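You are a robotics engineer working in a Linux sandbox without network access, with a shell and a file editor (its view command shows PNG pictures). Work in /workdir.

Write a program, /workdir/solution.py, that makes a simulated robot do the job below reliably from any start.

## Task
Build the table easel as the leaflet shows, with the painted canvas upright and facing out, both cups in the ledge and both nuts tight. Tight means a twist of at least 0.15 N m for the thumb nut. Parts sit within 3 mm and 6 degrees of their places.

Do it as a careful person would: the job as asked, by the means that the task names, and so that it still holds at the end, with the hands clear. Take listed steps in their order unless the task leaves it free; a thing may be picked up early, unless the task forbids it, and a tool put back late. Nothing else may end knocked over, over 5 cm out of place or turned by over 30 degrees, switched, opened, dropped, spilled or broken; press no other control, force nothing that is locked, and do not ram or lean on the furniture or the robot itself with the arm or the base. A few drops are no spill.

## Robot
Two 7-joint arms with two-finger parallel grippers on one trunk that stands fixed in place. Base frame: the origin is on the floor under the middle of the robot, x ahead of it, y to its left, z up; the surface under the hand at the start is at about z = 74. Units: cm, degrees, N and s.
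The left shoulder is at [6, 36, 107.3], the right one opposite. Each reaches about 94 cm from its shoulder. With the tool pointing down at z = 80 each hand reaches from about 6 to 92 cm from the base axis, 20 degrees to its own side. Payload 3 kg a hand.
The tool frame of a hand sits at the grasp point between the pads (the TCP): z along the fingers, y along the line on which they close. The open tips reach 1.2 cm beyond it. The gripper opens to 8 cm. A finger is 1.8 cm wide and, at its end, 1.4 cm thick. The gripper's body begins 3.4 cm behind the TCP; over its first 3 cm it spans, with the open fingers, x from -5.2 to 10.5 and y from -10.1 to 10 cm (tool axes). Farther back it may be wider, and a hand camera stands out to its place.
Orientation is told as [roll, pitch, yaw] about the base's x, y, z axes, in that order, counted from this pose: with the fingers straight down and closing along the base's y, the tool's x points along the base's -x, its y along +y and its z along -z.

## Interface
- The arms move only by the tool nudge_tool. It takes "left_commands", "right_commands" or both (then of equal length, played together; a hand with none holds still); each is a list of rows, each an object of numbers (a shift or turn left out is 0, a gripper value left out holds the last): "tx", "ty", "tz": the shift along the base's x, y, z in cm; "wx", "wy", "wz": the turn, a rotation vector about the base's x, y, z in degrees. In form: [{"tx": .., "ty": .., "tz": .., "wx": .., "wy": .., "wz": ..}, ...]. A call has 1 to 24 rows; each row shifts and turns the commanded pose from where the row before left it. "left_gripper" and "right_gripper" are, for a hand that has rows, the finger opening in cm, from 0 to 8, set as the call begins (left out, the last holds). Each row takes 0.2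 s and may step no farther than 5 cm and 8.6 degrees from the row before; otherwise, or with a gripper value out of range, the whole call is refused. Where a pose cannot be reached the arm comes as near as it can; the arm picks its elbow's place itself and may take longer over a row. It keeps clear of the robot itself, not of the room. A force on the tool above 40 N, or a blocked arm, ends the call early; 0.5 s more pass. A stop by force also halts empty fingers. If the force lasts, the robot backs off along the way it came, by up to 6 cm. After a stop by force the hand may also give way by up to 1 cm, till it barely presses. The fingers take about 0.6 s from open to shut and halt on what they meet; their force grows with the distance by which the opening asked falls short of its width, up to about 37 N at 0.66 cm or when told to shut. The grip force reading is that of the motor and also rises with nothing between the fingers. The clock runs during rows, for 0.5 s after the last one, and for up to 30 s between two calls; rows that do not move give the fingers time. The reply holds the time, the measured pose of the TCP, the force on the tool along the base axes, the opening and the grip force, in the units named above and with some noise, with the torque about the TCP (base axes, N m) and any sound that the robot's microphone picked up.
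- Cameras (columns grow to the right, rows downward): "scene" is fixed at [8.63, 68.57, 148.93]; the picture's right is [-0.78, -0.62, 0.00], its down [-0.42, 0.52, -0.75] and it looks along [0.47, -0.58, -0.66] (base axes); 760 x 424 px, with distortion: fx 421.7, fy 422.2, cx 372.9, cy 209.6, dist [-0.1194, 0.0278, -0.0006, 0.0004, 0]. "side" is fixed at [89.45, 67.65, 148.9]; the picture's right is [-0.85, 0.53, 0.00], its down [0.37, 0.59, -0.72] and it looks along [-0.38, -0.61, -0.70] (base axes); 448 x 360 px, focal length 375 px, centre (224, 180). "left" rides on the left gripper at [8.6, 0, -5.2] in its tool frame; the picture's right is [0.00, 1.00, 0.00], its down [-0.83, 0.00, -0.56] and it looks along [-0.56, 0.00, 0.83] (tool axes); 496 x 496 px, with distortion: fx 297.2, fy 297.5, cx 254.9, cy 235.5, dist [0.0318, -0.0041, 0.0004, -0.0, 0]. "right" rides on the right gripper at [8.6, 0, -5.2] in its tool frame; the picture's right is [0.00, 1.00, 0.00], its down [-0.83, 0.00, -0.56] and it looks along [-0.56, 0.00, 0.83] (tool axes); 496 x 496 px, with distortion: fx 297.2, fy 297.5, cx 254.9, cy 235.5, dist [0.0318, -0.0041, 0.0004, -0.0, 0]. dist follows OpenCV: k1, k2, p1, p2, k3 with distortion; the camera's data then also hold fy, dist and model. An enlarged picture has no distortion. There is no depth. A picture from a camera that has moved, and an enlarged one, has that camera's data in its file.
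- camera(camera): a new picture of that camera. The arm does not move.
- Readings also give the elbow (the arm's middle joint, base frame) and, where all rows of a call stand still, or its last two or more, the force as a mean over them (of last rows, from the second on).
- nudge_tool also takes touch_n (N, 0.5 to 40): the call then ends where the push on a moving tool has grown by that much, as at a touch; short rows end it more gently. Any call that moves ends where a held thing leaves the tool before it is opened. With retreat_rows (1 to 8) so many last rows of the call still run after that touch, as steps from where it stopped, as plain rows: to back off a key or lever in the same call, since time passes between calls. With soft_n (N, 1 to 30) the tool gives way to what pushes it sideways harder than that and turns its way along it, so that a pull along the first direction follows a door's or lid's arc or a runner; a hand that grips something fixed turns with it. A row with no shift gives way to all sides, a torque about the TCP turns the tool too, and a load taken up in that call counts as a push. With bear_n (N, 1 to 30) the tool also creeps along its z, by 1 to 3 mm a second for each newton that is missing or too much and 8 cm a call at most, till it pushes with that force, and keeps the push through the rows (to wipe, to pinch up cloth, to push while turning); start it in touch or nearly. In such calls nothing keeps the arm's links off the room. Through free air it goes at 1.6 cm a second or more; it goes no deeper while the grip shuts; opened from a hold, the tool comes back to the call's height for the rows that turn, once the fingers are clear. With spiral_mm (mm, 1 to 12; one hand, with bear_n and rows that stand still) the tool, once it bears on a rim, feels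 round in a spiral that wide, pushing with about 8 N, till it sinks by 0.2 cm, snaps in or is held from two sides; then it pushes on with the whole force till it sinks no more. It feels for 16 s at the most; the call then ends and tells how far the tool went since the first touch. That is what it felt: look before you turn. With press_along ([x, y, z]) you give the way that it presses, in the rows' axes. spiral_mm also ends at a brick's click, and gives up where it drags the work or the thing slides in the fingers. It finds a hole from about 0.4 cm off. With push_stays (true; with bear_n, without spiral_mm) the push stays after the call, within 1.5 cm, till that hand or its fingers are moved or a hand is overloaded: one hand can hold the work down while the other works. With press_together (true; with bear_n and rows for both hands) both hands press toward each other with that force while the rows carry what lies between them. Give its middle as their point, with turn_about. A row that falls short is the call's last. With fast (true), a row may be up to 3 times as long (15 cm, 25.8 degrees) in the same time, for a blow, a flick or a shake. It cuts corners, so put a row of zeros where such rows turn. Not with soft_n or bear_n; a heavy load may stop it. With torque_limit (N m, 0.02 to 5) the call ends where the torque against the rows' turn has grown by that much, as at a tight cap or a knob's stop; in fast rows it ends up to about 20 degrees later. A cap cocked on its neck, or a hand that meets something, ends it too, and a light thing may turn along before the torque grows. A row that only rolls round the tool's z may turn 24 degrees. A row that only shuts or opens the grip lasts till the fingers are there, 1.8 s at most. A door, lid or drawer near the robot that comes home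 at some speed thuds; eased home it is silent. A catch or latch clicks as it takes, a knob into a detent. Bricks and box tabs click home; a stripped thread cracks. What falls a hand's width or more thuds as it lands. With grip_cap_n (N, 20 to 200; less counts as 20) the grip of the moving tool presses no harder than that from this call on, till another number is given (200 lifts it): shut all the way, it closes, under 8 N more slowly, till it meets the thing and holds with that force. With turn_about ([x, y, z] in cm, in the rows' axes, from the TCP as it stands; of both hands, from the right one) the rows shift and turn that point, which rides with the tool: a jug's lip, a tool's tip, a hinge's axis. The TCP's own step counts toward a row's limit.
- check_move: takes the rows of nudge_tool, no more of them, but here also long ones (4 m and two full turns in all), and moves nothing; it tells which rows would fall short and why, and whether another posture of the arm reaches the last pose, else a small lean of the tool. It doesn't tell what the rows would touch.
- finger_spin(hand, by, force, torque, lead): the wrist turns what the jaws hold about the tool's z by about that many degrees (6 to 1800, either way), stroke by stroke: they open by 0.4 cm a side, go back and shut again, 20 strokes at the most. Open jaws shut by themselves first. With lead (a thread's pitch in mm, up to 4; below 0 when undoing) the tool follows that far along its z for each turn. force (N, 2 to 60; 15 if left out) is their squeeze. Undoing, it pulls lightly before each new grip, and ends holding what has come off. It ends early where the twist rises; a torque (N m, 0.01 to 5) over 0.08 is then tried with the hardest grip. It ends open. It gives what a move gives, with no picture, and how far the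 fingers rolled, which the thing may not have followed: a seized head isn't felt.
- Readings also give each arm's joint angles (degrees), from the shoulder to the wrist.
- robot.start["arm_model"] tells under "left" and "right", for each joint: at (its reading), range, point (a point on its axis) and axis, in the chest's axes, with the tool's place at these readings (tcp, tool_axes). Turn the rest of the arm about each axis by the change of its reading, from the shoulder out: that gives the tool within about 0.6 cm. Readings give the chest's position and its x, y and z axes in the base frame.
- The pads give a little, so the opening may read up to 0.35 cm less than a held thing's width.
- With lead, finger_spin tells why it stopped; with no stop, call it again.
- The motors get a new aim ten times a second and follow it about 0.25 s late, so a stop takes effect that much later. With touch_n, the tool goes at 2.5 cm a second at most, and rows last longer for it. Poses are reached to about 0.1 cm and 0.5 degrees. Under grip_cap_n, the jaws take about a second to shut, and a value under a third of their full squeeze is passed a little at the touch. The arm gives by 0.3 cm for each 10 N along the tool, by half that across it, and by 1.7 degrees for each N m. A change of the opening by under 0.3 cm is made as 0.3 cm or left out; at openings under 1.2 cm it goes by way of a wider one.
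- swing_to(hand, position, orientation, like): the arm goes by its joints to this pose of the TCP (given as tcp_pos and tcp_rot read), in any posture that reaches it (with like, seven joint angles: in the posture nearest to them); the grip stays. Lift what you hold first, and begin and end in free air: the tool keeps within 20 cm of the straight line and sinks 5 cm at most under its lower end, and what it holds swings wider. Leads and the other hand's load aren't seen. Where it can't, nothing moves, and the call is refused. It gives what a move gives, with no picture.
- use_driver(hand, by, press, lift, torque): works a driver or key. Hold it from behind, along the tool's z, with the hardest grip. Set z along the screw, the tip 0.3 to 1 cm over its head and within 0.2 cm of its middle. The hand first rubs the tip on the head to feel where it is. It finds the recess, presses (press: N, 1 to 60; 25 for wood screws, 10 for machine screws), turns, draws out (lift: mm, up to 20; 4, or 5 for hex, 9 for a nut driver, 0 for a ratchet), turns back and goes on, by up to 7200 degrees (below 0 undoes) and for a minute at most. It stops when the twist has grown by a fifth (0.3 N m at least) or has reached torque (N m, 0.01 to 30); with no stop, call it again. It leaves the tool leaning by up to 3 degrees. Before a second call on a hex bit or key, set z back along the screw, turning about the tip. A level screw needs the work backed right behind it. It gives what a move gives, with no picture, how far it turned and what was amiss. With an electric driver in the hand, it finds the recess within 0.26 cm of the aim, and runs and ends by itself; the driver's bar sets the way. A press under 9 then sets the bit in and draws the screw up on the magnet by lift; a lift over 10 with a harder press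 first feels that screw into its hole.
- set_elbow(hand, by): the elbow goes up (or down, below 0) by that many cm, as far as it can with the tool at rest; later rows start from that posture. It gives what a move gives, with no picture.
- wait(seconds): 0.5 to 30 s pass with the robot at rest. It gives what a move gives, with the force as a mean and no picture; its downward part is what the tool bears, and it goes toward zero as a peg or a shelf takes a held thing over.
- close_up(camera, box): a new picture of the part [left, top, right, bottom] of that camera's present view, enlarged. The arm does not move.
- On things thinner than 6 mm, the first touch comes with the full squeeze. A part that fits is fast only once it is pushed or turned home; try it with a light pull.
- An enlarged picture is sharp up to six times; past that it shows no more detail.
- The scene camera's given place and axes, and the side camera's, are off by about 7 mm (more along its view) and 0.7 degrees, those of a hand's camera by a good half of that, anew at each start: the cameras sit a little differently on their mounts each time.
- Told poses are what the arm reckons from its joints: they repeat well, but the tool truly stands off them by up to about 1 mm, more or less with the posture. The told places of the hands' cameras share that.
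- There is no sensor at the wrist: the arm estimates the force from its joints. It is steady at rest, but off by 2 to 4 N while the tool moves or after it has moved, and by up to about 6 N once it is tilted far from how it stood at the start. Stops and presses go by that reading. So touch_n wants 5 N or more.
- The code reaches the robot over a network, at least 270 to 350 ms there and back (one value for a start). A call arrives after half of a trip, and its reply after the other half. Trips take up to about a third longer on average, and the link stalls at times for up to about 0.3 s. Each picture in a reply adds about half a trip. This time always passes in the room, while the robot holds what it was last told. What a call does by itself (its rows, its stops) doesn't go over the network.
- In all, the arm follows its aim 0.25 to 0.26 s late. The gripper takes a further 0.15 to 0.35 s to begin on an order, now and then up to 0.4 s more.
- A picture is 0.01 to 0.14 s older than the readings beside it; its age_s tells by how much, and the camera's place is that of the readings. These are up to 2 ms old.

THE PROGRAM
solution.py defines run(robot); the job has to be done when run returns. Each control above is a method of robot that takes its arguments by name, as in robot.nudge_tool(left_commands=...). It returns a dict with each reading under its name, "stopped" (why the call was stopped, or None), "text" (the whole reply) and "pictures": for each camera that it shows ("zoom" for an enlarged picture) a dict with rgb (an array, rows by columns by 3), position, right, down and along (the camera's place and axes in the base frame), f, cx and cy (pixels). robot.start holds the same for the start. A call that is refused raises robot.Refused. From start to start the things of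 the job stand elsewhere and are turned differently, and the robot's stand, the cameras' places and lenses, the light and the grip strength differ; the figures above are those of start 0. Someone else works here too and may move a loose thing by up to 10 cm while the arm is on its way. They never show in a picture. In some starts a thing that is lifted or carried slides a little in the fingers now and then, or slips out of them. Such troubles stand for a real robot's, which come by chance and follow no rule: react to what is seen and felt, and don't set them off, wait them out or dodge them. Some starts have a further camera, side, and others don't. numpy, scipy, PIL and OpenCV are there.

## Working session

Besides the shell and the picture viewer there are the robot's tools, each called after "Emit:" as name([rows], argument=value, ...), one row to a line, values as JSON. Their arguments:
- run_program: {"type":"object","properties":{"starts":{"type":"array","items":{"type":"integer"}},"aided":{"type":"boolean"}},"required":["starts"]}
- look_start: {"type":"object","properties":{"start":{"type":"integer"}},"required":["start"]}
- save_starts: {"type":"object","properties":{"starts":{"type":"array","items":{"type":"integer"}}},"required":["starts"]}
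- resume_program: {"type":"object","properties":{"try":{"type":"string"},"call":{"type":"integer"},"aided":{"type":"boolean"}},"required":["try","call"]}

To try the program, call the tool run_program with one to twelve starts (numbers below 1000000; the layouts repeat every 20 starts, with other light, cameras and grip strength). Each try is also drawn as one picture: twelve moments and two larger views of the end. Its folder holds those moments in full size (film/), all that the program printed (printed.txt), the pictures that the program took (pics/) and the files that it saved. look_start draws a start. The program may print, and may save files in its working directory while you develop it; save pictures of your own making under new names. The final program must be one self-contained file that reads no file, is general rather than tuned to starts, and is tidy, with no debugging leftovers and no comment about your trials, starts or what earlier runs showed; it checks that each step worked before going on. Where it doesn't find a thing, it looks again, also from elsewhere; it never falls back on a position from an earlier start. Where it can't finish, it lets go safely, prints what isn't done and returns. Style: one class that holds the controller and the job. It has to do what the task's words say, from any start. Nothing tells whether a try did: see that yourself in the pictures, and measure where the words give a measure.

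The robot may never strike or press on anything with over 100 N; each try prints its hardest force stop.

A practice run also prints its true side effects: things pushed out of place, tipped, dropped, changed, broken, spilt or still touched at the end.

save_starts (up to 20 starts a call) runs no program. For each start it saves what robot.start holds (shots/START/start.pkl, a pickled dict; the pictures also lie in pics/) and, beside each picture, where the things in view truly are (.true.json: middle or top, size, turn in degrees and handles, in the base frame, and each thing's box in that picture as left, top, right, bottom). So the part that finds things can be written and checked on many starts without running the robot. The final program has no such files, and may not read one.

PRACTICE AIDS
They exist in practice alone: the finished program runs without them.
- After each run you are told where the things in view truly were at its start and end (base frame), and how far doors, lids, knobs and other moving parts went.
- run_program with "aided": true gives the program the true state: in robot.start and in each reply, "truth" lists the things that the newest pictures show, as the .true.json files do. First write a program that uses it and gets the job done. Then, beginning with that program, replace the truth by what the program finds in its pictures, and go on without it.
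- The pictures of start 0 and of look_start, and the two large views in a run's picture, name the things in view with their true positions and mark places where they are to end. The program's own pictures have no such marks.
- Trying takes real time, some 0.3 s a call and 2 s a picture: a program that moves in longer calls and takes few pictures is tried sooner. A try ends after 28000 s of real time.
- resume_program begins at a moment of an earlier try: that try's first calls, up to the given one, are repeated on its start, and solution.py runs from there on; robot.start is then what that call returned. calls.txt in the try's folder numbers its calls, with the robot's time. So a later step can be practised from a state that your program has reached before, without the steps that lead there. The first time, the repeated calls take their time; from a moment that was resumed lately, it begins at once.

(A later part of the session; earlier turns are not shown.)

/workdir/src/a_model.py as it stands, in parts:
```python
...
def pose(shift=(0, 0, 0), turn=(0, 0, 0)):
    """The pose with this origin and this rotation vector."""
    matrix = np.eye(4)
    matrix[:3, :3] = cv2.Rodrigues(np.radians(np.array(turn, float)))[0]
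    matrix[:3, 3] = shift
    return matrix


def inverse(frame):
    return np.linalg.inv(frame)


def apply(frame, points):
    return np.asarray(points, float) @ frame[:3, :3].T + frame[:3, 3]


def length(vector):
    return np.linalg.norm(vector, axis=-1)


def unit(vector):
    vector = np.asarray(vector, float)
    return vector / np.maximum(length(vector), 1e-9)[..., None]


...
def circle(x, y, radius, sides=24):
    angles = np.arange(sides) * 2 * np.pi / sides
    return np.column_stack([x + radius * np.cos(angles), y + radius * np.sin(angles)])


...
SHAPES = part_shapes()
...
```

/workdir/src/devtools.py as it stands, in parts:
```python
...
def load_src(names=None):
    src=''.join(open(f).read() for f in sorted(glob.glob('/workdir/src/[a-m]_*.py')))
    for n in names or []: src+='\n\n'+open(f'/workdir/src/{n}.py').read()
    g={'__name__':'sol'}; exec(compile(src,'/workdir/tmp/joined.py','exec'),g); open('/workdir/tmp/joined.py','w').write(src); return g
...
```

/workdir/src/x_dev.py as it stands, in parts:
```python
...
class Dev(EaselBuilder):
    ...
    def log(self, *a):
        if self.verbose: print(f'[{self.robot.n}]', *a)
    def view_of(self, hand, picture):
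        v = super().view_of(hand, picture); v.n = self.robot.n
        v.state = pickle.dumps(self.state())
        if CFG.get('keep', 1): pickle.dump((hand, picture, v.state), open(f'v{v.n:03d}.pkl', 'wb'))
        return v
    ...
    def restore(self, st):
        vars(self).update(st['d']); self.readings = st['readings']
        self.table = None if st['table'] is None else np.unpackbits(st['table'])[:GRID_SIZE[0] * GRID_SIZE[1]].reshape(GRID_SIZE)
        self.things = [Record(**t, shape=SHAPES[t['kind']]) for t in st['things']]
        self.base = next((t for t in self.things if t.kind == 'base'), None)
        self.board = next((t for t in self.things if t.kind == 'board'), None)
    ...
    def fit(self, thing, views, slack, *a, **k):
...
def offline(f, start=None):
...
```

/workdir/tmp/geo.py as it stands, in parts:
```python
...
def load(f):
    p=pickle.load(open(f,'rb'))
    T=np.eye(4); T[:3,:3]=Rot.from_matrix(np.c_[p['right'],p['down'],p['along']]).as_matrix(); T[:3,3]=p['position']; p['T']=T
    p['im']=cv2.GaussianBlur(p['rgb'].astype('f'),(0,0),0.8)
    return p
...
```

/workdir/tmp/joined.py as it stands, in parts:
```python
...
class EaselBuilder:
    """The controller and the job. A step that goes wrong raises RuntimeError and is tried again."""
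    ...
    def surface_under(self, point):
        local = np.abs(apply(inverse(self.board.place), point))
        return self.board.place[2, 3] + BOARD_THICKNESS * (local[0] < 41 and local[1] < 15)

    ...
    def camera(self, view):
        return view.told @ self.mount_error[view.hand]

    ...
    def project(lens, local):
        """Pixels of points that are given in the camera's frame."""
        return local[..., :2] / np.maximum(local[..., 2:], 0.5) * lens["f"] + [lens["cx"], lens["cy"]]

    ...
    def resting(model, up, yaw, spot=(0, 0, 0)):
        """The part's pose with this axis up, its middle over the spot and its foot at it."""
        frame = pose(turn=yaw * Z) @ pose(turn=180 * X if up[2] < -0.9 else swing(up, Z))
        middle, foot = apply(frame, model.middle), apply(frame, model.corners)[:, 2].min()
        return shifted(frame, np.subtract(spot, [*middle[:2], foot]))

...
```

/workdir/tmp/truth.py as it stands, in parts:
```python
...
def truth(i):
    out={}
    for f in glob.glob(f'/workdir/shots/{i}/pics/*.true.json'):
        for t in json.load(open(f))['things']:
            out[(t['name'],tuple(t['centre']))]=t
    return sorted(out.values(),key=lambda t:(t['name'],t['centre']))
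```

```bash
cd /workdir && cat src/f_handle.py src/g_job.py
```

```text
    # ------------------------------------------------------------ looking closely

    def viewpoint(self, hand, point, distance, yaw, pitch):
        """The tool's pose that has the point in the clear part of the camera's view."""
        tool = pose(turn=yaw * Z) @ pose(turn=pitch * Y) @ TOOL_DOWN
        return shifted(tool, point - apply(tool @ self.mount[hand], distance * unit([0, -0.14, 1])))

    def look_at(self, hand, points, distance, yaw=0, pitch=18, without=None):
        """A picture of these points from the reachable viewpoint that is nearest the one asked."""
        bodies, middle = self.obstacles([self.held(hand)], [OTHER[hand]]), points.mean(0)
        screens = [body for body in bodies if body.owner is not without
                   and body.corners[:, 2].max() > points[:, 2].max() + 2]
        options = []
        for turn, lower in itertools.product(range(-180, 180, 30), (0, 16, 32, -16)):
            tool = self.viewpoint(hand, middle, distance, yaw + turn, pitch - lower)
            covered = self.hidden(points, (tool @ self.mount[hand])[:3, 3], screens, 0).mean()
            options.append((abs(turn) / 60 + abs(lower) / 20 + 8 * covered, tool))
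        for _, tool in sorted(options, key=lambda option: option[0]):
            if (self.clearance(apply(tool, self.hand_points(8)), bodies) > 2
                    and self.strain(hand, [tool], bodies) < 1.2):
                self.travel(hand, tool, grip=None if self.held(hand) else 8)
                return self.snap(hand, points, 2)
        raise RuntimeError(f"the {hand} hand has no viewpoint")

    def corners_of(self, thing):
        return apply(self.where(thing), thing.shape.corners)

    def nearest_hand(self, point):
        return min(HANDS, key=lambda hand: length((point - self.arms[hand]["point"][0])[:2]))

    def locate(self, thing, views, slack, axes=np.eye(4), needed=0.4):
        """Corrects the thing's place from pictures, the last of which has to show it there."""
        result = self.fit(thing, views, slack, axes, search=False)
        if result.supports[-1] < 0.93:
            result = max(result, self.fit(thing, views, slack, axes), key=lambda fit: fit.found)
        if result.supports[-1] < needed:
            raise RuntimeError(f"the {thing.kind} is not where it was expected")
        thing.place = result.place

    def calibrate(self, hand):
        """Measures how the camera sits on the hand, from views of one part from all sides."""
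        self.park(OTHER[hand])
        thing = min(self.loose("base") + self.loose("rail") + self.loose("stretcher"), key=lambda t: (
            length((t.place[:3, 3] - self.arms[hand]["point"][0])[:2]) - 1.5 * t.shape.size))
        views = [self.look_at(hand, self.corners_of(thing), distance, -SIDE[hand] * yaw, pitch)
                 for distance, yaw, pitch in
                 [(30, -60, 10), (38, 0, 30), (26, 0, -5), (30, 90, 18), (28, 170, 10)]]
        for slack in (0.5, 0.2):
            result = self.fit(thing, views, [slack] * 3 + [2] * 3, calibrate=True)
            if min(result.supports) < 0.45:
                raise RuntimeError(f"the views of the {thing.kind} disagree")
            thing.place = result.place
            self.mount_error[hand] = self.mount_error[hand] @ result.remount

    # ------------------------------------------------------------ taking and letting go

    def set_grip(self, hand, opening):
        self.follow(hand, [], grip=opening, rest=6)

    def take(self, hand, thing, hold):
        """Closes a hand on a thing that lies in the room or is in the other hand."""
        views, in_air = [], thing.carrier in HANDS
        for back, slack in ((BACK_OFF, 0.5), (3.5, 0.2)):
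            goal = self.where(thing) @ hold.frame @ pose(-back * Z)
            if views:
                self.move(hand, goal)
            else:
                self.travel(hand, goal, grip=hold.width + hold.play)
            views.append(self.snap(hand, self.corners_of(thing), 1.5))
            if in_air:
                self.locate(thing, views, [slack / 2] * 3 + [1] * 3, thing.place @ hold.frame)
            else:
                self.locate(thing, views, [slack, slack, 0.15, 1, 1, 8 * slack])
        goal = self.where(thing) @ hold.frame
        self.move(hand, goal @ pose(-1.5 * Z), step=1)
        self.follow(hand, [goal], step=0.4, touch_n=8)
        if length(self.tool(hand)[:3, 3] - goal[:3, 3]) > 0.45:
            raise RuntimeError(f"the fingers met something on their way round the {thing.kind}")
        self.set_grip(hand, 0)
        if not -0.55 < self.opening(hand) - hold.width < 0.3:
            self.set_grip(hand, hold.width + hold.play)
            raise RuntimeError(f"the fingers did not close on the {thing.kind}")
        giver = thing.carrier
        self.hand_to(hand, thing)
        self.centre_in_hand(thing, hold)
        if in_air:
            self.let_go(giver)
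            self.park(giver)
        else:
            self.move(hand, shifted(self.tool(hand), 4 * Z), step=1.5)
        self.check_hold(hand)

    @staticmethod
    def centre_in_hand(thing, hold):
        """The pads set the part square and midway between them."""
        place = pose(turn=swing(thing.place[:3, :3] @ hold.frame[:3, 1], Y)) @ thing.place
        thing.place = shifted(place, -(place @ hold.frame)[1, 3] * Y)
        thing.width = hold.width

    def check_hold(self, hand):
        """Measures how the part sits in the fingers; it may have slid."""
        thing = self.held(hand)
        if self.opening(hand) < thing.width - 0.6:
            raise RuntimeError(f"the {thing.kind} slipped out of the fingers")
        view = self.snap(hand, self.corners_of(thing))
        self.locate(thing, [view], [0.15, 0.06, 0.15, 0.4, 2, 0.4])

    def let_go(self, hand):
        """Opens the fingers a little and draws them back."""
        self.set_grip(hand, self.opening(hand) + 1.2)
        self.move(hand, self.tool(hand) @ pose(-BACK_OFF * Z), step=2)

    def move(self, hand, goal, step=2.5):
        """A short, straight move through free air."""
        stopped = self.follow(hand, [goal], step=step)
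        if stopped:
            raise RuntimeError(f"the {hand} hand was stopped ({stopped})")

    def set_down(self, hand, place):
        """Lowers the held thing on this place till it touches, and leaves it there."""
        thing = self.held(hand)
        self.travel(hand, shifted(place, 1.5 * Z) @ inverse(thing.place))
        self.check_hold(hand)
        goal = place @ inverse(thing.place)
        self.move(hand, shifted(goal, 0.7 * Z))
        self.follow(hand, [shifted(goal, -0.2 * Z)], step=0.15, touch_n=5)
        self.hand_to(None, thing)
        thing.place = placed_at(thing.place, [*thing.place[:2, 3], place[2, 3]])
        self.let_go(hand)

    def lay_down(self, hand):
        """Gets rid of a held part safely, at a free place on the board."""
        thing = self.held(hand)
        self.move(hand, shifted(self.tool(hand), 2 * Z))
        now = self.where(thing)
        bodies = self.obstacles([thing])
        for place in self.free_places(thing, now[:3, 3], (0, 90, -90, 180)):
            if self.effort(hand, place @ inverse(thing.place), thing.width + 1.2, bodies) < 3:
                return self.set_down(hand, place)
        raise RuntimeError(f"there is no place to put the {thing.kind} down")

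    def carry(self, way):
        """Moves a thing to another place on the board."""
        if not way:
            raise RuntimeError("a part can't be moved to where it is needed")
        self.park(OTHER[way.hand])
        self.take(way.hand, way.thing, way.hold)
        self.set_down(way.hand, way.place)

    # ------------------------------------------------------------ putting a part in its place

    def hover(self, thing, seat, gap):
        """The tool's pose that has the held part this far over the mouth of its seat."""
        return shifted(self.base.place @ seat, (thing.shape.lead + gap) * Z) @ inverse(thing.place)

    def guides(self, kind, seat):
        """What a part has to meet, where that isn't the base itself, and at which points."""
        if kind == "nut":
            stud = Record(kind="stud", shape=SHAPES["stud"], carrier="base",
                          place=pose((seat[0, 3], 0, 2.6)))
            return [(stud, seat[:3, 3])]
        if kind in ("ledge", "rail"):
            return [(thing, apply(thing.place, 20 * Z)) for thing in self.things
                    if thing.kind == "upright"]
        return [(thing, apply(seat, x * X)) for thing in self.things if thing.kind == "ledge"
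                for x in {"canvas": (-7, 7), "cup": (0,)}.get(kind, ())]

    def find_seat(self, kind, seat, views, slack):
        """Finds the base in the views, and corrects the seat for the play of the parts on it."""
        guides = self.guides(kind, seat)
        result = self.fit(self.base, views, [slack, slack, 0.1, 0.1, 0.1, 4 * slack])
        if result.support > 0.4 and result.found > 20:
            self.base.place = result.place
        elif not guides:
            raise RuntimeError("the base is not where it was expected")
        found = []
        for guide, point in guides:
            lean = 0.4 * (guide.kind != "stud")
            result = self.fit(guide, views, [0.12, 0.12, 0.06, lean, lean, 2 * lean])
            if result.support > 0.35 and result.found > 8:
                found.append((point, apply(result.place @ inverse(guide.place), point)))
        if guides and not found:
            raise RuntimeError(f"the {guides[0][0].kind} is not where it was expected")
        if len(found) == 2:
            seat = seat @ pose(turn=Z * swing(*np.diff(found, axis=0)[0]))
        return shifted(seat, np.diff(found, axis=1).mean(0)[0]) if found else seat

    def line_up(self, hand, seat):
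        """Brings the held part over its seat, with both in the same pictures; returns the seat."""
        thing, views, found = self.held(hand), [], seat
        for (back, aside), slack in zip((*thing.shape.peeks, (0, 0)), (0.3, 0.1, 0.05)):
            goal = self.hover(thing, pose(-aside * Y) @ found, 0.6) @ pose(-back * Z)
            if views:
                self.move(hand, goal)
            else:
                self.travel(hand, goal)
            views.append(self.snap(hand))
            self.check_hold(hand)
            if thing.kind in ("rail", "nut", "cup") and back:
                views += [self.snap(hand, apply(self.base.place, [point]), 2.5)
                          for _, point in self.guides(thing.kind, seat)]
            found = self.find_seat(thing.kind, seat, views, slack)
        self.settle(hand, self.hover(thing, found, 0.4))
        return found

    def shortfall(self, hand, seat):
        """How far the held part is above its seat."""
        thing = self.held(hand)
        return (self.where(thing) - self.base.place @ seat)[2, 3]

    def lower(self, hand, seat, beyond, force):
        """Lowers the held part to its seat and this far beyond, or till it meets this force."""
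        thing, stopped = self.held(hand), None
        while not stopped and self.shortfall(hand, seat) + beyond > 0.12:
            gap = max(self.shortfall(hand, seat) - 3, -beyond)
            goal = self.hover(thing, seat, gap - thing.shape.lead)
            stopped = self.follow(hand, [goal], step=0.3 if gap > 0 else 0.2, touch_n=force)
            if gap <= 0:
                return
            self.check_hold(hand)

    def push_home(self, hand, seat):
        """Puts the part into its seat. Pressing on the ledge's ends would lever it up again."""
        thing = self.held(hand)
        for _ in range(3):
            if thing.kind in ("ledge", "cup"):
                self.lower(hand, seat, -0.05, 6)
            else:
                self.lower(hand, seat, 0.2, 8)
                if self.shortfall(hand, seat) > 0.3:
                    self.follow(hand, [], rest=4, bear_n=12, spiral_mm=4, press_along=DOWNWARD)
                self.follow(hand, [], rest=6, bear_n=15, press_along=DOWNWARD)
            if self.shortfall(hand, seat) < 0.3:
                return True
        return False

    def fetch(self, kind, seat):
        """Gets a part of this kind into a hand that can seat it; returns that hand and the seat."""
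        things = self.loose(kind)
        if not things:
            raise RuntimeError(f"no {kind} was found")
        for _ in range(4):
            known = {}
            way = self.direct_way(things, seat, known) or self.handover_way(things, seat, known)
            if way:
                break
            self.carry(self.staging_way(things, seat, known, self.direct_way)
                       or self.staging_way(things, seat, known, self.handover_way)
                       or self.clearing_way(things))
        else:
            raise RuntimeError(f"there is no way to take the {kind}")
        self.park(OTHER[way.hand])
        self.take(way.hand, way.thing, way.hold)
        if not hasattr(way, "meeting"):
            return way.hand, way.seat
        self.travel(way.hand, way.meeting @ inverse(way.thing.place))
        self.check_hold(way.hand)
        self.take(OTHER[way.hand], way.thing, way.second_hold)
        return OTHER[way.hand], way.seat

    def start_nut(self, hand, seat):
        """Slips the nut over the stud's tip, down to where the thread takes it."""
        self.lower(hand, seat, -0.65, 6)
        if self.shortfall(hand, seat) > 0.9:
            self.follow(hand, [], rest=4, bear_n=8, spiral_mm=3, press_along=DOWNWARD)
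        self.follow(hand, [], rest=4, bear_n=6, press_along=DOWNWARD)
        return self.shortfall(hand, seat) < 0.9

    def screw_down(self, hand, nut):
        """Turns the nut in the hand's jaws till the twist has twice reached the torque."""
        stops = 0
        for _ in range(10):
            stopped = self.act("finger_spin", hand=hand, by=900, lead=1, force=20, torque=NUT_TORQUE)
            stops += "torque" in (stopped or "")
            self.locate(nut, [self.snap(hand, self.corners_of(nut))], [0.15, 0.15, 0.2, 0.5, 0.5, 0.01])
            if stops == 2:
                return
            point = apply(self.where(nut), nut.shape.grasps[0].frame[:3, 3])
            self.settle(hand, frame_of(point, -Z, self.tool(hand)[:3, 0]))
        raise RuntimeError("the nut does not come tight")

    def mount_part(self, kind, seat):
        hand, seat = self.fetch(kind, seat)
        thing = self.held(hand)
        for _ in range(3):
            found = self.line_up(hand, seat)
            if (self.start_nut if kind == "nut" else self.push_home)(hand, found):
                break
            self.move(hand, self.hover(thing, found, 2), step=1)
        else:
            raise RuntimeError(f"the {thing.kind} did not go in")
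        self.hand_to("base", thing)
        if kind == "nut":
            self.screw_down(hand, thing)
        thing.place = seat
        self.let_go(hand)
        view = self.snap(hand)
        self.fit(self.base, [view], [0.2, 0.2, 0.1, 0.1, 0.1, 1])
        self.fit(thing, [view], [0.15, 0.15, 0.15, 1, 1, 1])

    # ------------------------------------------------------------ the job

    def take_stock(self, views, kinds=KINDS):
        """Brings the list of loose things up to date from a survey."""
        if not self.board:
            self.find_furniture(views)
        for thing in [thing for kind in kinds for thing in self.loose(kind)]:
            nearest = self.nearest_views(views, apply(thing.place, thing.shape.middle))
            fit = self.fit(thing, nearest, [0.1, 0.1, 0.05, 0.5, 0.5, 1], search=False)
            if fit.support < 0.4 and fit.expected > 8:
                self.forget(thing)
        for kind in kinds:
            if self.missing(kind):
                self.spot_parts(kind, views)
        self.base = next(iter(self.loose("base")), self.base)

    def site(self):
        """The base's place for the build: on the board, between the parts, facing the robot."""
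        board = self.board.place
        back = np.clip(52 - board[0, 3], -4.5, 4.5)
        return board @ pose((-3, back, BOARD_THICKNESS))

    def prepare(self):
        views = self.survey()
        self.take_stock(views, ("canvas", "base", "rail"))
        for hand in HANDS:
            self.calibrate(hand)
        self.things, self.board = [], None
        self.take_stock(views)
        for canvas in self.loose("canvas"):
            self.add_thing("holder", canvas.place)
        return views

    def position_base(self):
        zone = self.bodies([WORK_SPACE], self.site())
        for thing in self.loose("cup") + self.loose("nut"):
            if self.clearance(self.corners_of(thing), zone, 0) < 1:
                self.carry(self.way_to_carry(thing, self.free_places(thing, thing.place[:3, 3])))
        self.carry(self.way_to_carry(self.base, [self.site()]))
        hand = self.nearest_hand(self.base.place[:3, 3])
        view = self.look_at(hand, self.corners_of(self.base), 32)
        self.locate(self.base, [view], [0.3, 0.3, 0.05, 0.1, 0.1, 2])

    def free_hands(self):
        """Puts down whatever the hands hold, and takes them out of the way."""
        for hand in sorted(HANDS, key=lambda hand: bool(self.held(hand))):
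            thing = self.held(hand)
            if thing and self.opening(hand) < thing.width - 0.6:
                self.forget(thing)
            if self.held(hand):
                self.lay_down(hand)
            elif self.clearance(apply(self.tool(hand), self.hand_points(self.opening(hand))),
                                self.obstacles(hands=[OTHER[hand]])) < 1.5:
                self.let_go(hand)
            self.park(hand)

    def persist(self, step, *arguments):
        """Does a step; after any trouble, looks over the table afresh and tries it again."""
        for shift in [None, *SURVEY_SHIFTS]:
            try:
                if shift:
                    self.free_hands()
                    self.take_stock(self.survey(shift))
                return step(*arguments)
            except RuntimeError as trouble:
                print(f"Trouble: {trouble}.")
        raise RuntimeError("too many tries")
```

```bash
cd /workdir && cat src/x_dev.py src/x_run1.py src/x_cups.py src/devtools.py src/build.py tmp/dev.json tmp/log.sh tmp/plan.py tmp/views.py tmp/ed.py tmp/truth.py; ls runs | tail -30
```

```text
import json, pickle, time, os, traceback
np.set_printoptions(precision=2, suppress=True, linewidth=170)
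CFG = json.load(open('/workdir/tmp/dev.json'))


SURVEY_SHIFTS = SURVEY_SHIFTS[:CFG.get('tries', 9)]


class Proxy:
    def __init__(s, robot, n=0):
        s.robot = robot; s.n = n; s.start = robot.start; s.Refused = robot.Refused; s.truth = robot.start.get('truth')
    def __getattr__(s, name):
        f = getattr(s.robot, name)
        def call(**k):
            s.n += 1
            r = f(**k)
            s.last = r
            return r
        return call


class Dev(EaselBuilder):
    verbose = CFG.get('verbose', 1)
    def log(self, *a):
        if self.verbose: print(f'[{self.robot.n}]', *a)
    def view_of(self, hand, picture):
        v = super().view_of(hand, picture); v.n = self.robot.n
        v.state = pickle.dumps(self.state())
        if CFG.get('keep', 1): pickle.dump((hand, picture, v.state), open(f'v{v.n:03d}.pkl', 'wb'))
        return v
    def state(self):
        things = [{k: v for k, v in vars(t).items() if k != 'shape'} for t in self.things]
        d = {k: v for k, v in vars(self).items() if k not in ('robot', 'things', 'base', 'board', 'lens', 'readings', 'body_points', 'finger_points', 'part_points', 'table')}
        return dict(d=d, things=things, n=self.robot.n, table=None if self.table is None else np.packbits(self.table),
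                    readings={k: v for k, v in self.readings.items() if k not in ('pictures', 'truth')})
    def restore(self, st):
        vars(self).update(st['d']); self.readings = st['readings']
        self.table = None if st['table'] is None else np.unpackbits(st['table'])[:GRID_SIZE[0] * GRID_SIZE[1]].reshape(GRID_SIZE)
        self.things = [Record(**t, shape=SHAPES[t['kind']]) for t in st['things']]
        self.base = next((t for t in self.things if t.kind == 'base'), None)
        self.board = next((t for t in self.things if t.kind == 'board'), None)
    def checkpoint(self, name):
        pickle.dump((self.state(), {h: dict(self.lens[h]) for h in HANDS}), open(f'state_{name}.pkl', 'wb'))
        print(f'== {name} at call {self.robot.n} cpu {time.process_time():.0f}')
    def fit(self, thing, views, slack, *a, **k):
        r = super().fit(thing, views, slack, *a, **k)
        if any(thing is t for t in self.things) or thing.kind == 'stud':
            sh = apply(r.place, thing.shape.middle) - apply(thing.place, thing.shape.middle); tu = difference(thing.place, r.place)[1]
            if self.verbose > 1 or min(r.supports) < 0.5:
                self.log(f'  fit {thing.kind}@{thing.carrier} v{getattr(views[-1], "n", 0)} sup', np.array(r.supports), 'n=%d' % r.found, 'd', sh, tu.round(1), 'sd', r.doubt[:3] if r.found else '')
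            if r.found and CFG.get('keep', 1):
                v = views[-1]; f = f'o{v.n:03d}.png'
                im = cv2.imread(f) if os.path.exists(f) else cv2.resize(v.lens['rgb'][:, :, ::-1], None, fx=1.5, fy=1.5)
                for u in r.marks[-1].pixels: cv2.circle(im, tuple(np.rint((u + .5) * 1.5 - .5).astype(int).tolist()), 1, (255, 0, 0) if thing.carrier in HANDS else (0, 0, 255), -1)
                cv2.imwrite(f, im)
        return r
    def act(self, control, **a):
        s = super().act(control, **a)
        hand = a.get('hand') or ('left' if 'left_commands' in a else 'right')
        opts = {k: v for k, v in a.items() if not k.endswith('commands')}
        if s or (self.verbose > 1 and (set(opts) & {'bear_n', 'touch_n', 'by'})):
            self.log(' ', control, hand, opts, '->', s, 'F', self.readings[hand + '_wrist_force'], 'at', self.tool(hand)[:3, 3], 'op', self.opening(hand))
        if ('spiral_mm' in a or control == 'finger_spin') and self.verbose > 1 or 'thud' in self.readings['text'] or 'click' in self.readings['text']:
            self.log('   text:', [l for l in self.readings['text'].split('\n') if not l.startswith(('left_', 'right_', 'chest', 'clock'))])
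        return s
    def can_follow(self, hand, path):
        ok = super().can_follow(hand, path)
        if not ok: self.log('  cannot follow', hand, 'to', path[-1][:3, 3].round(), 'top %.0f' % max(p[2, 3] for p in path), getattr(self.robot, 'last', {}).get('text', '')[:200])
        return ok
    def shortfall(self, *a):
        r = super().shortfall(*a)
        if self.verbose > 1: self.log('  shortfall %.2f' % r)
        return r
    def take(self, hand, thing, hold):
        t = self.where(thing) @ hold.frame
        self.log('take', thing.kind, hand, 'at', t[:3, 3].round(1), 'z', t[:3, 2], 'x', t[:3, 0])
        return super().take(hand, thing, hold)
    def show(self):
        print('; '.join(f'{t.kind} {apply(self.where(t), t.shape.middle).round(1)}' for t in self.things if t.carrier != 'base'))


def make(robot):
    if 'arm_model' in robot.start and not CFG.get('state'):
        return Dev(Proxy(robot))
    st, lens = pickle.load(open(CFG['state'], 'rb'))
    p = Proxy(robot, st['n'])
    p.start = {**st['readings'], 'pictures': lens}
    b = Dev(p); b.restore(st)
    for t in b.things:
        if t.carrier == 'base' and t.kind in ('rail', 'canvas'): t.place = dict(STEPS)[t.kind]
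    return b


def offline(f, start=None):
    st = pickle.load(open(f, 'rb'))
    st = st[0] if len(st) == 2 else pickle.loads(st[2])
    i = int(f.split('_start')[1].split('/')[0])
    class R: Refused = Exception
    R.start = pickle.load(open(f'/workdir/shots/{i % 20}/start.pkl', 'rb'))
    b = Dev(Proxy(R)); b.restore({**st, 'd': {**st['d']}})
    CFG['keep'] = 0
    return b
def run(robot):
    b = make(robot)
    first = CFG.get('first', -2)
    try:
        if first <= -2:
            b.prepare(); b.show()
            for h in HANDS: print(h, difference(np.eye(4), b.mount_error[h]))
            b.checkpoint('-1')
        if first <= -1:
            b.persist(b.position_base); b.checkpoint('0')
        for i, (kind, seat) in enumerate(STEPS):
            if first <= i < CFG.get('last', 99):
                b.persist(b.mount_part, kind, seat); b.checkpoint(str(i + 1))
    except RuntimeError:
        print(traceback.format_exc()[-700:])
def run(robot):
    b = make(robot); b.verbose = 0
    try:
        views = b.prepare()
    except RuntimeError:
        print(traceback.format_exc()[-400:]); return
    b.checkpoint('-1')
    out = []
    for spot, score in b.glints(views)[:4]:
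        spot = spot + (b.surface_under(spot) + 1.6) * Z
        hand = b.nearest_hand(spot); b.park(OTHER[hand])
        around = spot + 2.2 * np.array(list(itertools.product((-1, 1), repeat=3)))
        ns = []
        for yaw, pitch in ((0, 18), (-45, -15), (45, -15)):
            try: ns.append(b.look_at(hand, around, 22, yaw, pitch).n)
            except RuntimeError as e: print(e)
        out.append((spot, score, ns)); print(spot[:2].round(), '%.3f' % score, end='; ')
    pickle.dump(out, open('cups.pkl', 'wb'))
import sys,pickle,json,glob,os,time
def load_src(names=None):
    src=''.join(open(f).read() for f in sorted(glob.glob('/workdir/src/[a-m]_*.py')))
    for n in names or []: src+='\n\n'+open(f'/workdir/src/{n}.py').read()
    g={'__name__':'sol'}; exec(compile(src,'/workdir/tmp/joined.py','exec'),g); open('/workdir/tmp/joined.py','w').write(src); return g
class FakeRobot:
    class Refused(Exception): pass
    def __init__(s,i): s.start=pickle.load(open(f'/workdir/shots/{i%20}/start.pkl','rb'))
sys.path.insert(0,'/workdir/tmp')
from truth import truth
def load_survey(b,f):
    vs=[]
    for hand,lens,frames in pickle.load(open(f,'rb')):
        b.readings=dict(b.readings)
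        for h in ('left','right'):
            T=frames[h]; b.readings[h+'_tcp_pos']=T[:3,3]
            from scipy.spatial.transform import Rotation
            import numpy as np
            b.readings[h+'_tcp_rot']=Rotation.from_matrix(T[:3,:3]@np.diag([-1,1,-1])).as_euler('xyz',degrees=True)
        vs.append(b.view_of(hand,lens))
    return vs
import sys,glob
src=''.join(open(f).read() for f in sorted(glob.glob('/workdir/src/[a-m]_*.py')))
for n in sys.argv[1:]: src+='\n\n'+open(f'/workdir/src/{n}.py').read()
compile(src,'solution.py','exec')
open('/workdir/solution.py','w').write(src)
{"verbose":0}
#!/bin/bash
# log.sh RUN [grep pattern]
f=$(ls -d /workdir/runs/$1* | tail -1)/printed.txt
sed 's/stopped in row.*as the tool got/TOUCH/; s/  */ /g; s/\[ /[/g' $f | grep -E "${2:-.}" | cut -c1-${3:-220}
# offline planning from a saved state: plan.py state.pkl first_step
import sys; sys.path.insert(0,'src')
from devtools import *
globals().update(load_src(['x_dev']))
b=offline(sys.argv[1])
def why(hand,tool,opening,thing,rise=0):
    points=b.hand_points(opening); bodies=b.obstacles([thing])
    swept = np.concatenate([apply(tool, points - back * Z) for back in (0, 2, 5, BACK_OFF)]+ [apply(tool, points) + up * Z for up in np.arange(2, rise + 4, 2)])
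    c={}
    for x in bodies:
        r=b.clearance(swept,[x],0)
        if r<.7: c[x.owner.kind]=round(float(min(r,c.get(x.owner.kind,9))),2)
    q=b.posture(hand,tool)
    print('  ',hand,'z',tool[:3,2],c,None if q is None else q.round(),'%.2f %.2f %.2f'%(b.strain(hand,[tool]),b.strain(hand,[tool],bodies),b.effort(hand,tool,opening,bodies,rise)))
for n,(kind,seat) in list(enumerate(STEPS))[int(sys.argv[2]):]:
    if not b.loose(kind): continue
    t=time.time(); known={}
    w=b.direct_way(b.loose(kind),seat,known) or b.handover_way(b.loose(kind),seat,known)
    if w is None: print(n,kind,'NONE'); th=b.loose(kind)[0]
    else:
        th=w.thing; print(n,kind,w.hand,'%.2f'%w.cost,th.place[:2,3],getattr(w,'meeting',np.zeros((4,4)))[:3,3],'%.1fs'%(time.time()-t))
    if str(n) in sys.argv[3:]:
        for hand in HANDS:
            for h in th.shape.grasps+th.shape.lifts:
                if (th.place@h.frame)[2,2]<-.5: why(hand,th.place@h.frame,h.width+1.6,th)
        print('  place')
        for hand in HANDS:
            for h in th.shape.grasps: why(hand,b.base.place@seat@h.frame,h.width+1,th,th.shape.lead)
    th.carrier='base'; th.place=seat
# views.py RUN cols n1 n2 ... : montage of views (overlay if there is one)
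import sys,glob,pickle,os,cv2,numpy as np
d=sorted(glob.glob(f'/workdir/runs/{sys.argv[1]}*'))[-1]; cols=int(sys.argv[2]); ims=[]; S=min(560,1680//cols)
for n in sys.argv[3:]:
    f=f'{d}/o{int(n):03d}.png'
    im=cv2.imread(f) if os.path.exists(f) else pickle.load(open(f'{d}/v{int(n):03d}.pkl','rb'))[1]['rgb'][:,:,::-1]
    im=cv2.resize(np.ascontiguousarray(im[::-1,::-1]),(S,S),interpolation=cv2.INTER_AREA); cv2.putText(im,n,(3,14),0,.5,(0,0,255)); ims.append(im)
while len(ims)%cols: ims.append(ims[0]*0)
cv2.imwrite('/workdir/tmp/a.png',np.vstack([np.hstack(ims[i:i+cols]) for i in range(0,len(ims),cols)]))
def sub(p,*pairs):
    p='/workdir/src/'+p+'.py'
    s=open(p).read()
    for a,b in zip(pairs[::2],pairs[1::2]):
        assert a in s,(p,a)
        s=s.replace(a,b)
    open(p,'w').write(s)
def cut(p,start,end,new):
    p='/workdir/src/'+p+'.py'
    s=open(p).read()
    a=s.index(start); b=s.index(end,a) if end else len(s)
    open(p,'w').write(s[:a]+new+s[b:])
import json,glob
def truth(i):
    out={}
    for f in glob.glob(f'/workdir/shots/{i}/pics/*.true.json'):
        for t in json.load(open(f))['things']:
            out[(t['name'],tuple(t['centre']))]=t
    return sorted(out.values(),key=lambda t:(t['name'],t['centre']))
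006_start0
007_start10
007_start12
008_start10
008_start12
008_start15
008_start19
009_start10
010_start10
011_start10
012_start10
013_start10
014_start10
015_start10
016_start10
017_start10
018_start10
019_start10
020_start10
021_start10
022_start10
023_start10
024_start10
025_start10
026_start0
026_start11
026_start12
026_start13
026_start19
026_start3
```

```bash
cd /workdir && cat > tmp/cupm.py <<'E'
import sys; sys.path.insert(0,'src')
from devtools import *
import numpy as np, cv2
ims=[]
for s in (0,3,11,12,13,19):
    d=f'runs/026_start{s}'
    T=[t for t in truth(s) if 'cup' in t['name']]
    print(s,[(t['name'],t['centre'],t.get('size'),t.get('turn')) for t in T])
    for spot,score,ns in pickle.load(open(d+'/cups.pkl','rb')):
        if min(np.linalg.norm(np.array(t['centre'][:2])-spot[:2]) for t in T)<3:
            print('   ',spot.round(1),ns)
            for n in ns:
                im=pickle.load(open(f'{d}/v{n:03d}.pkl','rb'))[1]['rgb'][:,:,::-1]
                im=cv2.resize(np.ascontiguousarray(im[::-1,::-1]),(200,200),interpolation=cv2.INTER_AREA); cv2.putText(im,f'{s}:{n}',(3,14),0,.5,(0,0,255)); ims.append(im)
cols=9
while len(ims)%cols: ims.append(ims[0]*0)
cv2.imwrite('/workdir/tmp/a.png',np.vstack([np.hstack(ims[i:i+cols]) for i in range(0,len(ims),cols)]))
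E
python3 tmp/cupm.py
```

```text
0 [('dipper cup', [59.7, -28.6, 76.6], [3.0, 3.0, 3.4], None), ('dipper cup', [73.1, -15.4, 75.5], [3.0, 3.0, 3.4], None)]
    [ 72.2 -15.5  75.6] [61, 65, 68]
    [ 60.  -28.4  76.5] [72, 75, 78]
3 [('dipper cup', [35.3, 1.1, 76.6], [3.0, 3.0, 3.4], None), ('dipper cup', [40.7, -37.5, 75.5], [3.0, 3.0, 3.4], None)]
    [35.8  1.  76.5] [64, 67, 70]
    [ 40.3 -36.4  75.6] [75, 78, 81]
11 [('dipper cup', [56.0, -15.2, 76.6], [3.0, 3.0, 3.4], None), ('dipper cup', [66.9, 10.9, 75.5], [3.0, 3.0, 3.4], None)]
    [66.2 11.1 75.6] [65, 68, 71]
    [ 56.4 -15.1  76.5] [77, 80, 83]
12 [('dipper cup', [49.9, -15.9, 76.6], [3.0, 3.0, 3.4], None), ('dipper cup', [65.2, 2.0, 76.1], [3.0, 3.0, 3.4], None)]
    [ 50.2 -15.8  76.5] [61, 64, 67]
13 [('dipper cup', [52.5, 25.6, 76.6], [3.0, 3.0, 3.4], None), ('dipper cup', [56.2, -22.9, 75.5], [3.0, 3.0, 3.4], None)]
    [ 55.8 -21.8  75.6] [61, 64, 67]
    [53.  25.5 76.5] [72, 75, 78]
19 [('dipper cup', [27.3, 15.9, 75.7], [3.0, 3.0, 3.4], None), ('dipper cup', [46.1, -12.1, 76.6], [3.0, 3.0, 3.4], None)]
    [ 46.3 -12.   76.5] [61, 64, 67]
    [27.8 16.  75.6] [73, 77, 80]
```

View /workdir/tmp/a.png

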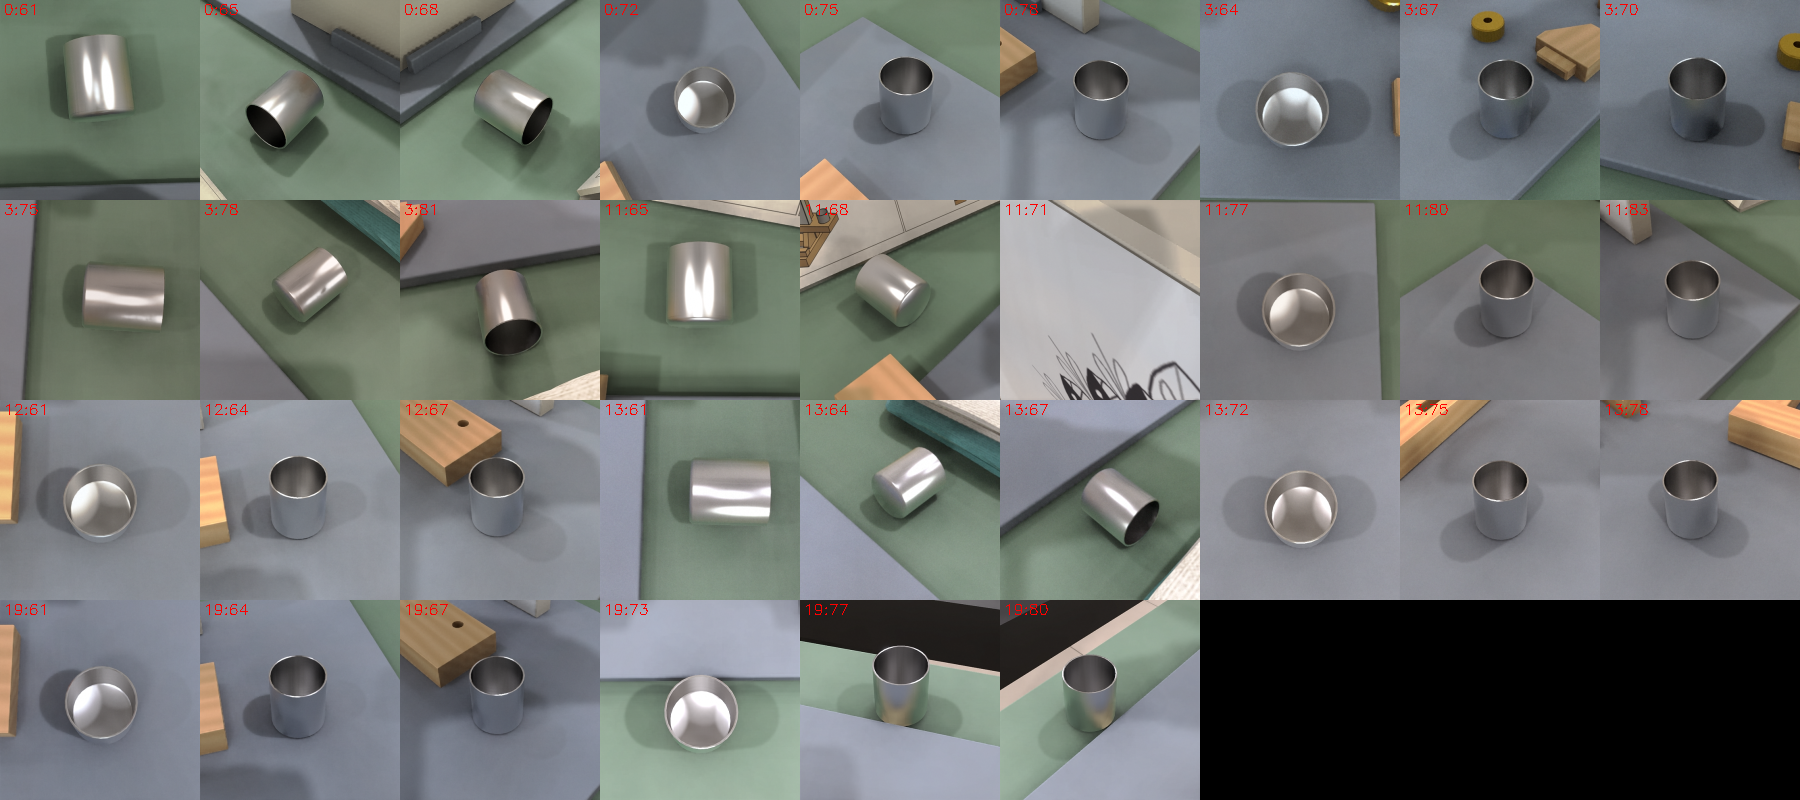

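```bash
cd /workdir && python3 - <<'E'
import sys; sys.path.insert(0,'tmp')
from truth import truth
for s in range(20):
    print(s,[(t['centre'],{k:v for k,v in t.items() if k not in('name','centre','size','box')}) for t in truth(s) if 'cup' in t['name']])
E
cat > tmp/cupfit.py <<'E'
import sys; sys.path.insert(0,'src')
from devtools import *
globals().update(load_src(['x_dev']))
def getview(b,d,n):
    hand,pic,st=pickle.load(open(f'{d}/v{n:03d}.pkl','rb')); b.restore(pickle.loads(st)); return EaselBuilder.view_of(b,hand,pic)
def hollow(b,place,view):
    pts=apply(place,[(x,y,3.4) for r in (0.4,0.8,1.15) for x,y in circle(0,0,r)])
    c,r=b.project(view.lens,apply(inverse(b.camera(view)),pts)).astype(int).clip(0,495).T
    v=np.log(view.brightness[r,c]+5)
    return '%.2f/%.2f/%.2f'%(unit(b.camera(view)[:3,3]-pts[0])@place[:3,2],v.std(),np.exp(v.mean())/np.median(view.brightness))
m=SHAPES['cup']
for s in (0,3,11,12,13,19):
    d=f'runs/026_start{s}'; b=offline(d+'/state_-1.pkl')
    T=[t for t in truth(s) if 'cup' in t['name']]
    for spot,score,ns in pickle.load(open(d+'/cups.pkl','rb')):
        tr=min(T,key=lambda t:length(np.array(t['centre'][:2])-spot[:2])); true=length(np.array(tr['centre'][:2])-spot[:2])<3
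        vs=[getview(b,d,n) for n in ns]; t0=time.time()
        if not vs: continue
        res=[]
        for up,yaw in [(Z,0)]+[(X,y) for y in range(0,180,20)]:
            pl=b.resting(m,up,yaw,[*spot[:2],b.surface_under(spot)])
            r=b.fit(Record(kind='cup',shape=m,place=pl,carrier=None),vs[:1],[.8,.8,.1,1,1,8])
            res.append((r.support,r.found,up[2],yaw,r))
        res.sort(key=lambda x:-x[0])
        out=[]
        for q in [next(x for x in res if x[2]==1),next(x for x in res if x[2]==0)]:
            r=b.fit(Record(kind='cup',shape=m,place=q[4].place,carrier=None),vs,[.2,.2,.2,2,2,3])
            out.append((r.found,r,q))
        print(s,'TRUE ' if true else 'false',' | '.join('up%d %.2f n%d -> %s n%d'%(q[2],q[0],q[1],np.array(r.supports),r.found) for _,r,q in out),'%.1fs'%(time.time()-t0))
        if true:
            r=max(out,key=lambda o:o[1].support)[1]
            print('     err',apply(r.place,m.middle)-tr['centre'],'axis',r.place[:3,2],[hollow(b,p,v) for p in (r.place,r.place@pose((0,0,3.4),180*X)) for v in vs if unit(b.camera(v)[:3,3]-p[:3,3])@p[:3,2]>.15])
E
python3 tmp/cupfit.py
```

```text
0 [([59.7, -28.6, 76.6], {'yaw': 96.0, 'tilt': 0, 'foot_top_z': [74.9, 78.3]}), ([73.1, -15.4, 75.5], {'yaw': 96.0, 'tilt': 90, 'foot_top_z': [73.8, 77.1]})]
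1 [([42.3, -0.8, 75.7], {'yaw': -15.0, 'tilt': 0, 'foot_top_z': [74.0, 77.4]}), ([59.8, -32.5, 76.6], {'yaw': 70.0, 'tilt': 0, 'foot_top_z': [74.9, 78.3]})]
2 [([48.1, 21.6, 76.6], {'yaw': 78.0, 'tilt': 0, 'foot_top_z': [74.9, 78.3]}), ([69.0, -18.5, 76.6], {'yaw': 59.0, 'tilt': 0, 'foot_top_z': [74.9, 78.3]})]
3 [([35.3, 1.1, 76.6], {'yaw': -85.0, 'tilt': 0, 'foot_top_z': [74.9, 78.3]}), ([40.7, -37.5, 75.5], {'yaw': -4.0, 'tilt': 90, 'foot_top_z': [73.4, 77.6]})]
4 [([43.5, 9.7, 76.6], {'yaw': -46.0, 'tilt': 0, 'foot_top_z': [74.9, 78.3]}), ([56.3, -25.3, 76.6], {'yaw': -121.0, 'tilt': 0, 'foot_top_z': [74.9, 78.3]})]
5 [([41.3, -14.9, 76.6], {'yaw': 35.0, 'tilt': 0, 'foot_top_z': [74.9, 78.3]}), ([53.3, -10.9, 76.6], {'yaw': -77.0, 'tilt': 0, 'foot_top_z': [74.9, 78.3]})]
6 [([36.9, 1.1, 76.6], {'yaw': -170.0, 'tilt': 0, 'foot_top_z': [74.9, 78.3]}), ([43.8, -23.8, 76.6], {'yaw': -159.0, 'tilt': 0, 'foot_top_z': [74.9, 78.3]})]
7 [([58.9, -17.0, 76.6], {'yaw': -84.0, 'tilt': 0, 'foot_top_z': [74.9, 78.3]}), ([68.9, -16.2, 76.6], {'yaw': 25.0, 'tilt': 0, 'foot_top_z': [74.9, 78.3]})]
8 [([44.8, 16.6, 76.6], {'yaw': -34.0, 'tilt': 0, 'foot_top_z': [74.9, 78.3]}), ([56.8, -22.1, 76.6], {'yaw': 167.0, 'tilt': 0, 'foot_top_z': [74.9, 78.3]})]
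9 [([46.4, -5.4, 76.6], {'yaw': 70.0, 'tilt': 0, 'foot_top_z': [74.9, 78.3]}), ([57.8, -14.6, 76.6], {'yaw': -86.0, 'tilt': 0, 'foot_top_z': [74.9, 78.3]})]
10 [([39.0, 8.6, 75.5], {'yaw': 93.0, 'tilt': 91, 'foot_top_z': [73.4, 77.5]}), ([75.9, 5.8, 75.7], {'yaw': 18.0, 'tilt': 0, 'foot_top_z': [74.0, 77.4]})]
11 [([56.0, -15.2, 76.6], {'yaw': -66.0, 'tilt': 0, 'foot_top_z': [74.9, 78.3]}), ([66.9, 10.9, 75.5], {'yaw': -90.0, 'tilt': 91, 'foot_top_z': [74.0, 77.0]})]
12 [([49.9, -15.9, 76.6], {'yaw': -152.0, 'tilt': 0, 'foot_top_z': [74.9, 78.3]}), ([65.2, 2.0, 76.1], {'yaw': 24.0, 'tilt': 21, 'foot_top_z': [73.8, 78.4]})]
13 [([52.5, 25.6, 76.6], {'yaw': -153.0, 'tilt': 0, 'foot_top_z': [74.9, 78.3]}), ([56.2, -22.9, 75.5], {'yaw': -1.0, 'tilt': 90, 'foot_top_z': [73.6, 77.4]})]
14 [([45.8, -22.5, 76.6], {'yaw': -55.0, 'tilt': 0, 'foot_top_z': [74.9, 78.3]}), ([55.7, -21.4, 76.6], {'yaw': 133.0, 'tilt': 0, 'foot_top_z': [74.9, 78.3]})]
15 [([53.5, -38.9, 75.5], {'yaw': -3.0, 'tilt': 90, 'foot_top_z': [73.7, 77.2]}), ([62.8, -33.8, 76.6], {'yaw': 10.0, 'tilt': 0, 'foot_top_z': [74.9, 78.3]})]
16 [([39.9, 20.5, 76.6], {'yaw': -135.0, 'tilt': 0, 'foot_top_z': [74.9, 78.3]}), ([56.4, -16.4, 76.6], {'yaw': 41.0, 'tilt': 0, 'foot_top_z': [74.9, 78.3]})]
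17 [([42.3, -15.7, 76.6], {'yaw': 67.0, 'tilt': 0, 'foot_top_z': [74.9, 78.3]}), ([46.4, -28.0, 76.6], {'yaw': -27.0, 'tilt': 0, 'foot_top_z': [74.9, 78.3]})]
18 [([43.8, -16.5, 76.6], {'yaw': -53.0, 'tilt': 0, 'foot_top_z': [74.9, 78.3]}), ([53.9, -13.5, 76.6], {'yaw': -81.0, 'tilt': 0, 'foot_top_z': [74.9, 78.3]})]
19 [([27.3, 15.9, 75.7], {'yaw': -2.0, 'tilt': 0, 'foot_top_z': [74.0, 77.4]}), ([46.1, -12.1, 76.6], {'yaw': 54.0, 'tilt': 0, 'foot_top_z': [74.9, 78.3]})]
0 TRUE  up1 0.12 n13 -> [0.14 0.11 0.13] n48 | up0 0.78 n57 -> [0.62 0.74 0.74] n175 0.8s
     err [-0.04  0.01 -0.08] axis [-0.99 -0.11  0.01] ['0.12/0.07/0.88', '0.42/0.45/0.17', '0.30/0.45/0.21']
0 TRUE  up1 0.93 n103 -> [0.92 0.77 0.84] n317 | up0 0.29 n21 -> [0.26 0.12 0.07] n38 0.7s
     err [-0.14 -0.07  0.26] axis [-0.01 -0.    1.  ] ['0.99/0.37/1.00', '0.70/0.32/0.48', '0.71/0.24/0.57']
0 false up1 0.31 n38 -> [0.3  0.26 0.24] n100 | up0 0.42 n33 -> [0.3  0.48 0.49] n66 0.7s
0 false up1 0.15 n17 -> [0.18 0.18 0.17] n67 | up0 0.36 n28 -> [0.45 0.35 0.21] n105 0.7s
3 TRUE  up1 0.88 n86 -> [0.82 0.89 0.85] n319 | up0 0.31 n22 -> [0.28 0.24 0.25] n86 0.7s
     err [ 0.04 -0.04  0.17] axis [-0.01  0.    1.  ] ['0.99/0.32/1.21', '0.72/0.28/0.58', '0.71/0.22/0.60']
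3 TRUE  up1 0.17 n18 -> [0.16 0.16 0.26] n73 | up0 0.85 n42 -> [0.84 0.59 0.68] n178 0.7s
     err [ 0.   -0.03 -0.01] axis [-0.06 -1.    0.01] ['0.57/0.21/0.29', '0.22/0.06/0.72']
3 false up1 0.39 n43 -> [0.38 0.43 0.33] n142 | up0 0.53 n26 -> [0.36 0.37 0.2 ] n76 0.7s
3 false up1 0.30 n33 -> [0.32 0.21 0.18] n87 | up0 0.43 n32 -> [0.4  0.27 0.19] n83 0.9s
11 TRUE  up1 0.20 n22 -> [0.19 0.16 0.02] n46 | up0 0.73 n56 -> [0.71 0.69 0.02] n116 0.7s
     err [ 0.08  0.02 -0.01] axis [ 1.   -0.01 -0.01] ['0.12/0.07/0.94', '0.43/0.09/0.84', '0.45/0.00/1.03']
11 TRUE  up1 0.86 n94 -> [0.85 0.86 0.9 ] n326 | up0 0.31 n15 -> [0.19 0.24 0.14] n40 0.7s
     err [-0.05  0.03  0.13] axis [-0.01 -0.    1.  ] ['0.99/0.29/1.11', '0.72/0.30/0.59', '0.72/0.20/0.65']
11 false up1 0.14 n15 -> [0.18 0.14 0.12] n55 | up0 0.36 n19 -> [0.25 0.25 0.34] n78 0.7s
11 false up1 0.27 n30 -> [0.21 0.35 0.18] n95 | up0 0.42 n31 -> [0.45 0.28 0.19] n72 0.7s
12 TRUE  up1 0.85 n95 -> [0.85 0.83 0.95] n331 | up0 0.43 n31 -> [0.36 0.42 0.16] n66 0.8s
     err [-0.01  0.07  0.24] axis [-0. -0.  1.] ['0.99/0.30/1.10', '0.71/0.27/0.55', '0.71/0.23/0.54']
12 false up1 0.29 n31 -> [0.31 0.34 0.25] n112 | up0 0.37 n26 -> [0.36 0.39 0.22] n70 0.7s
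12 false up1 0.13 n14 -> [0.17 0.13 0.12] n51 | up0 0.47 n34 -> [0.45 0.28 0.16] n69 0.7s
12 false up1 0.10 n11 -> [0.1  0.11 0.12] n41 | up0 0.34 n26 -> [0.56 0.21 0.2 ] n72 0.8s
13 TRUE  up1 0.15 n17 -> [0.2  0.2  0.16] n71 | up0 0.86 n44 -> [0.86 0.68 0.63] n187 0.7s
     err [-0.03 -0.07  0.05] axis [-0.03 -1.    0.  ] ['0.36/0.27/0.28', '0.44/0.13/0.73']
13 TRUE  up1 0.89 n98 -> [0.88 0.85 0.87] n325 | up0 0.36 n26 -> [0.32 0.19 0.19] n75 0.7s
     err [-0.09  0.16  0.17] axis [-0.01 -0.    1.  ] ['0.99/0.25/1.01', '0.72/0.29/0.59', '0.71/0.22/0.54']
13 false up1 0.27 n29 -> [0.32 0.29 0.29] n111 | up0 0.43 n31 -> [0.53 0.28 0.24] n82 0.7s
13 false up1 0.10 n11 -> [0.1  0.11 0.08] n35 | up0 0.36 n28 -> [0.57 0.15 0.16] n67 0.7s
19 TRUE  up1 0.78 n76 -> [0.76 0.89 0.94] n329 | up0 0.27 n13 -> [0.21 0.22 0.07] n37 0.7s
     err [0.02 0.09 0.19] axis [-0.01 -0.    1.  ] ['0.99/0.30/1.14', '0.71/0.27/0.55', '0.71/0.23/0.56']
19 TRUE  up1 0.89 n98 -> [0.86 0.82 0.79] n308 | up0 0.39 n28 -> [0.25 0.2  0.11] n54 0.8s
     err [ 0.16 -0.02  0.17] axis [ 0. -0.  1.] ['0.99/0.25/1.11', '0.70/0.22/0.49', '0.71/0.23/0.48']
19 false up1 0.25 n27 -> [0.24 0.29 0.22] n93 | up0 0.43 n22 -> [0.3  0.39 0.3 ] n87 0.7s
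19 false up1 0.28 n32 -> [0.36 0.25 0.23] n105 | up0 0.47 n25 -> [0.4  0.29 0.19] n63 0.8s
```

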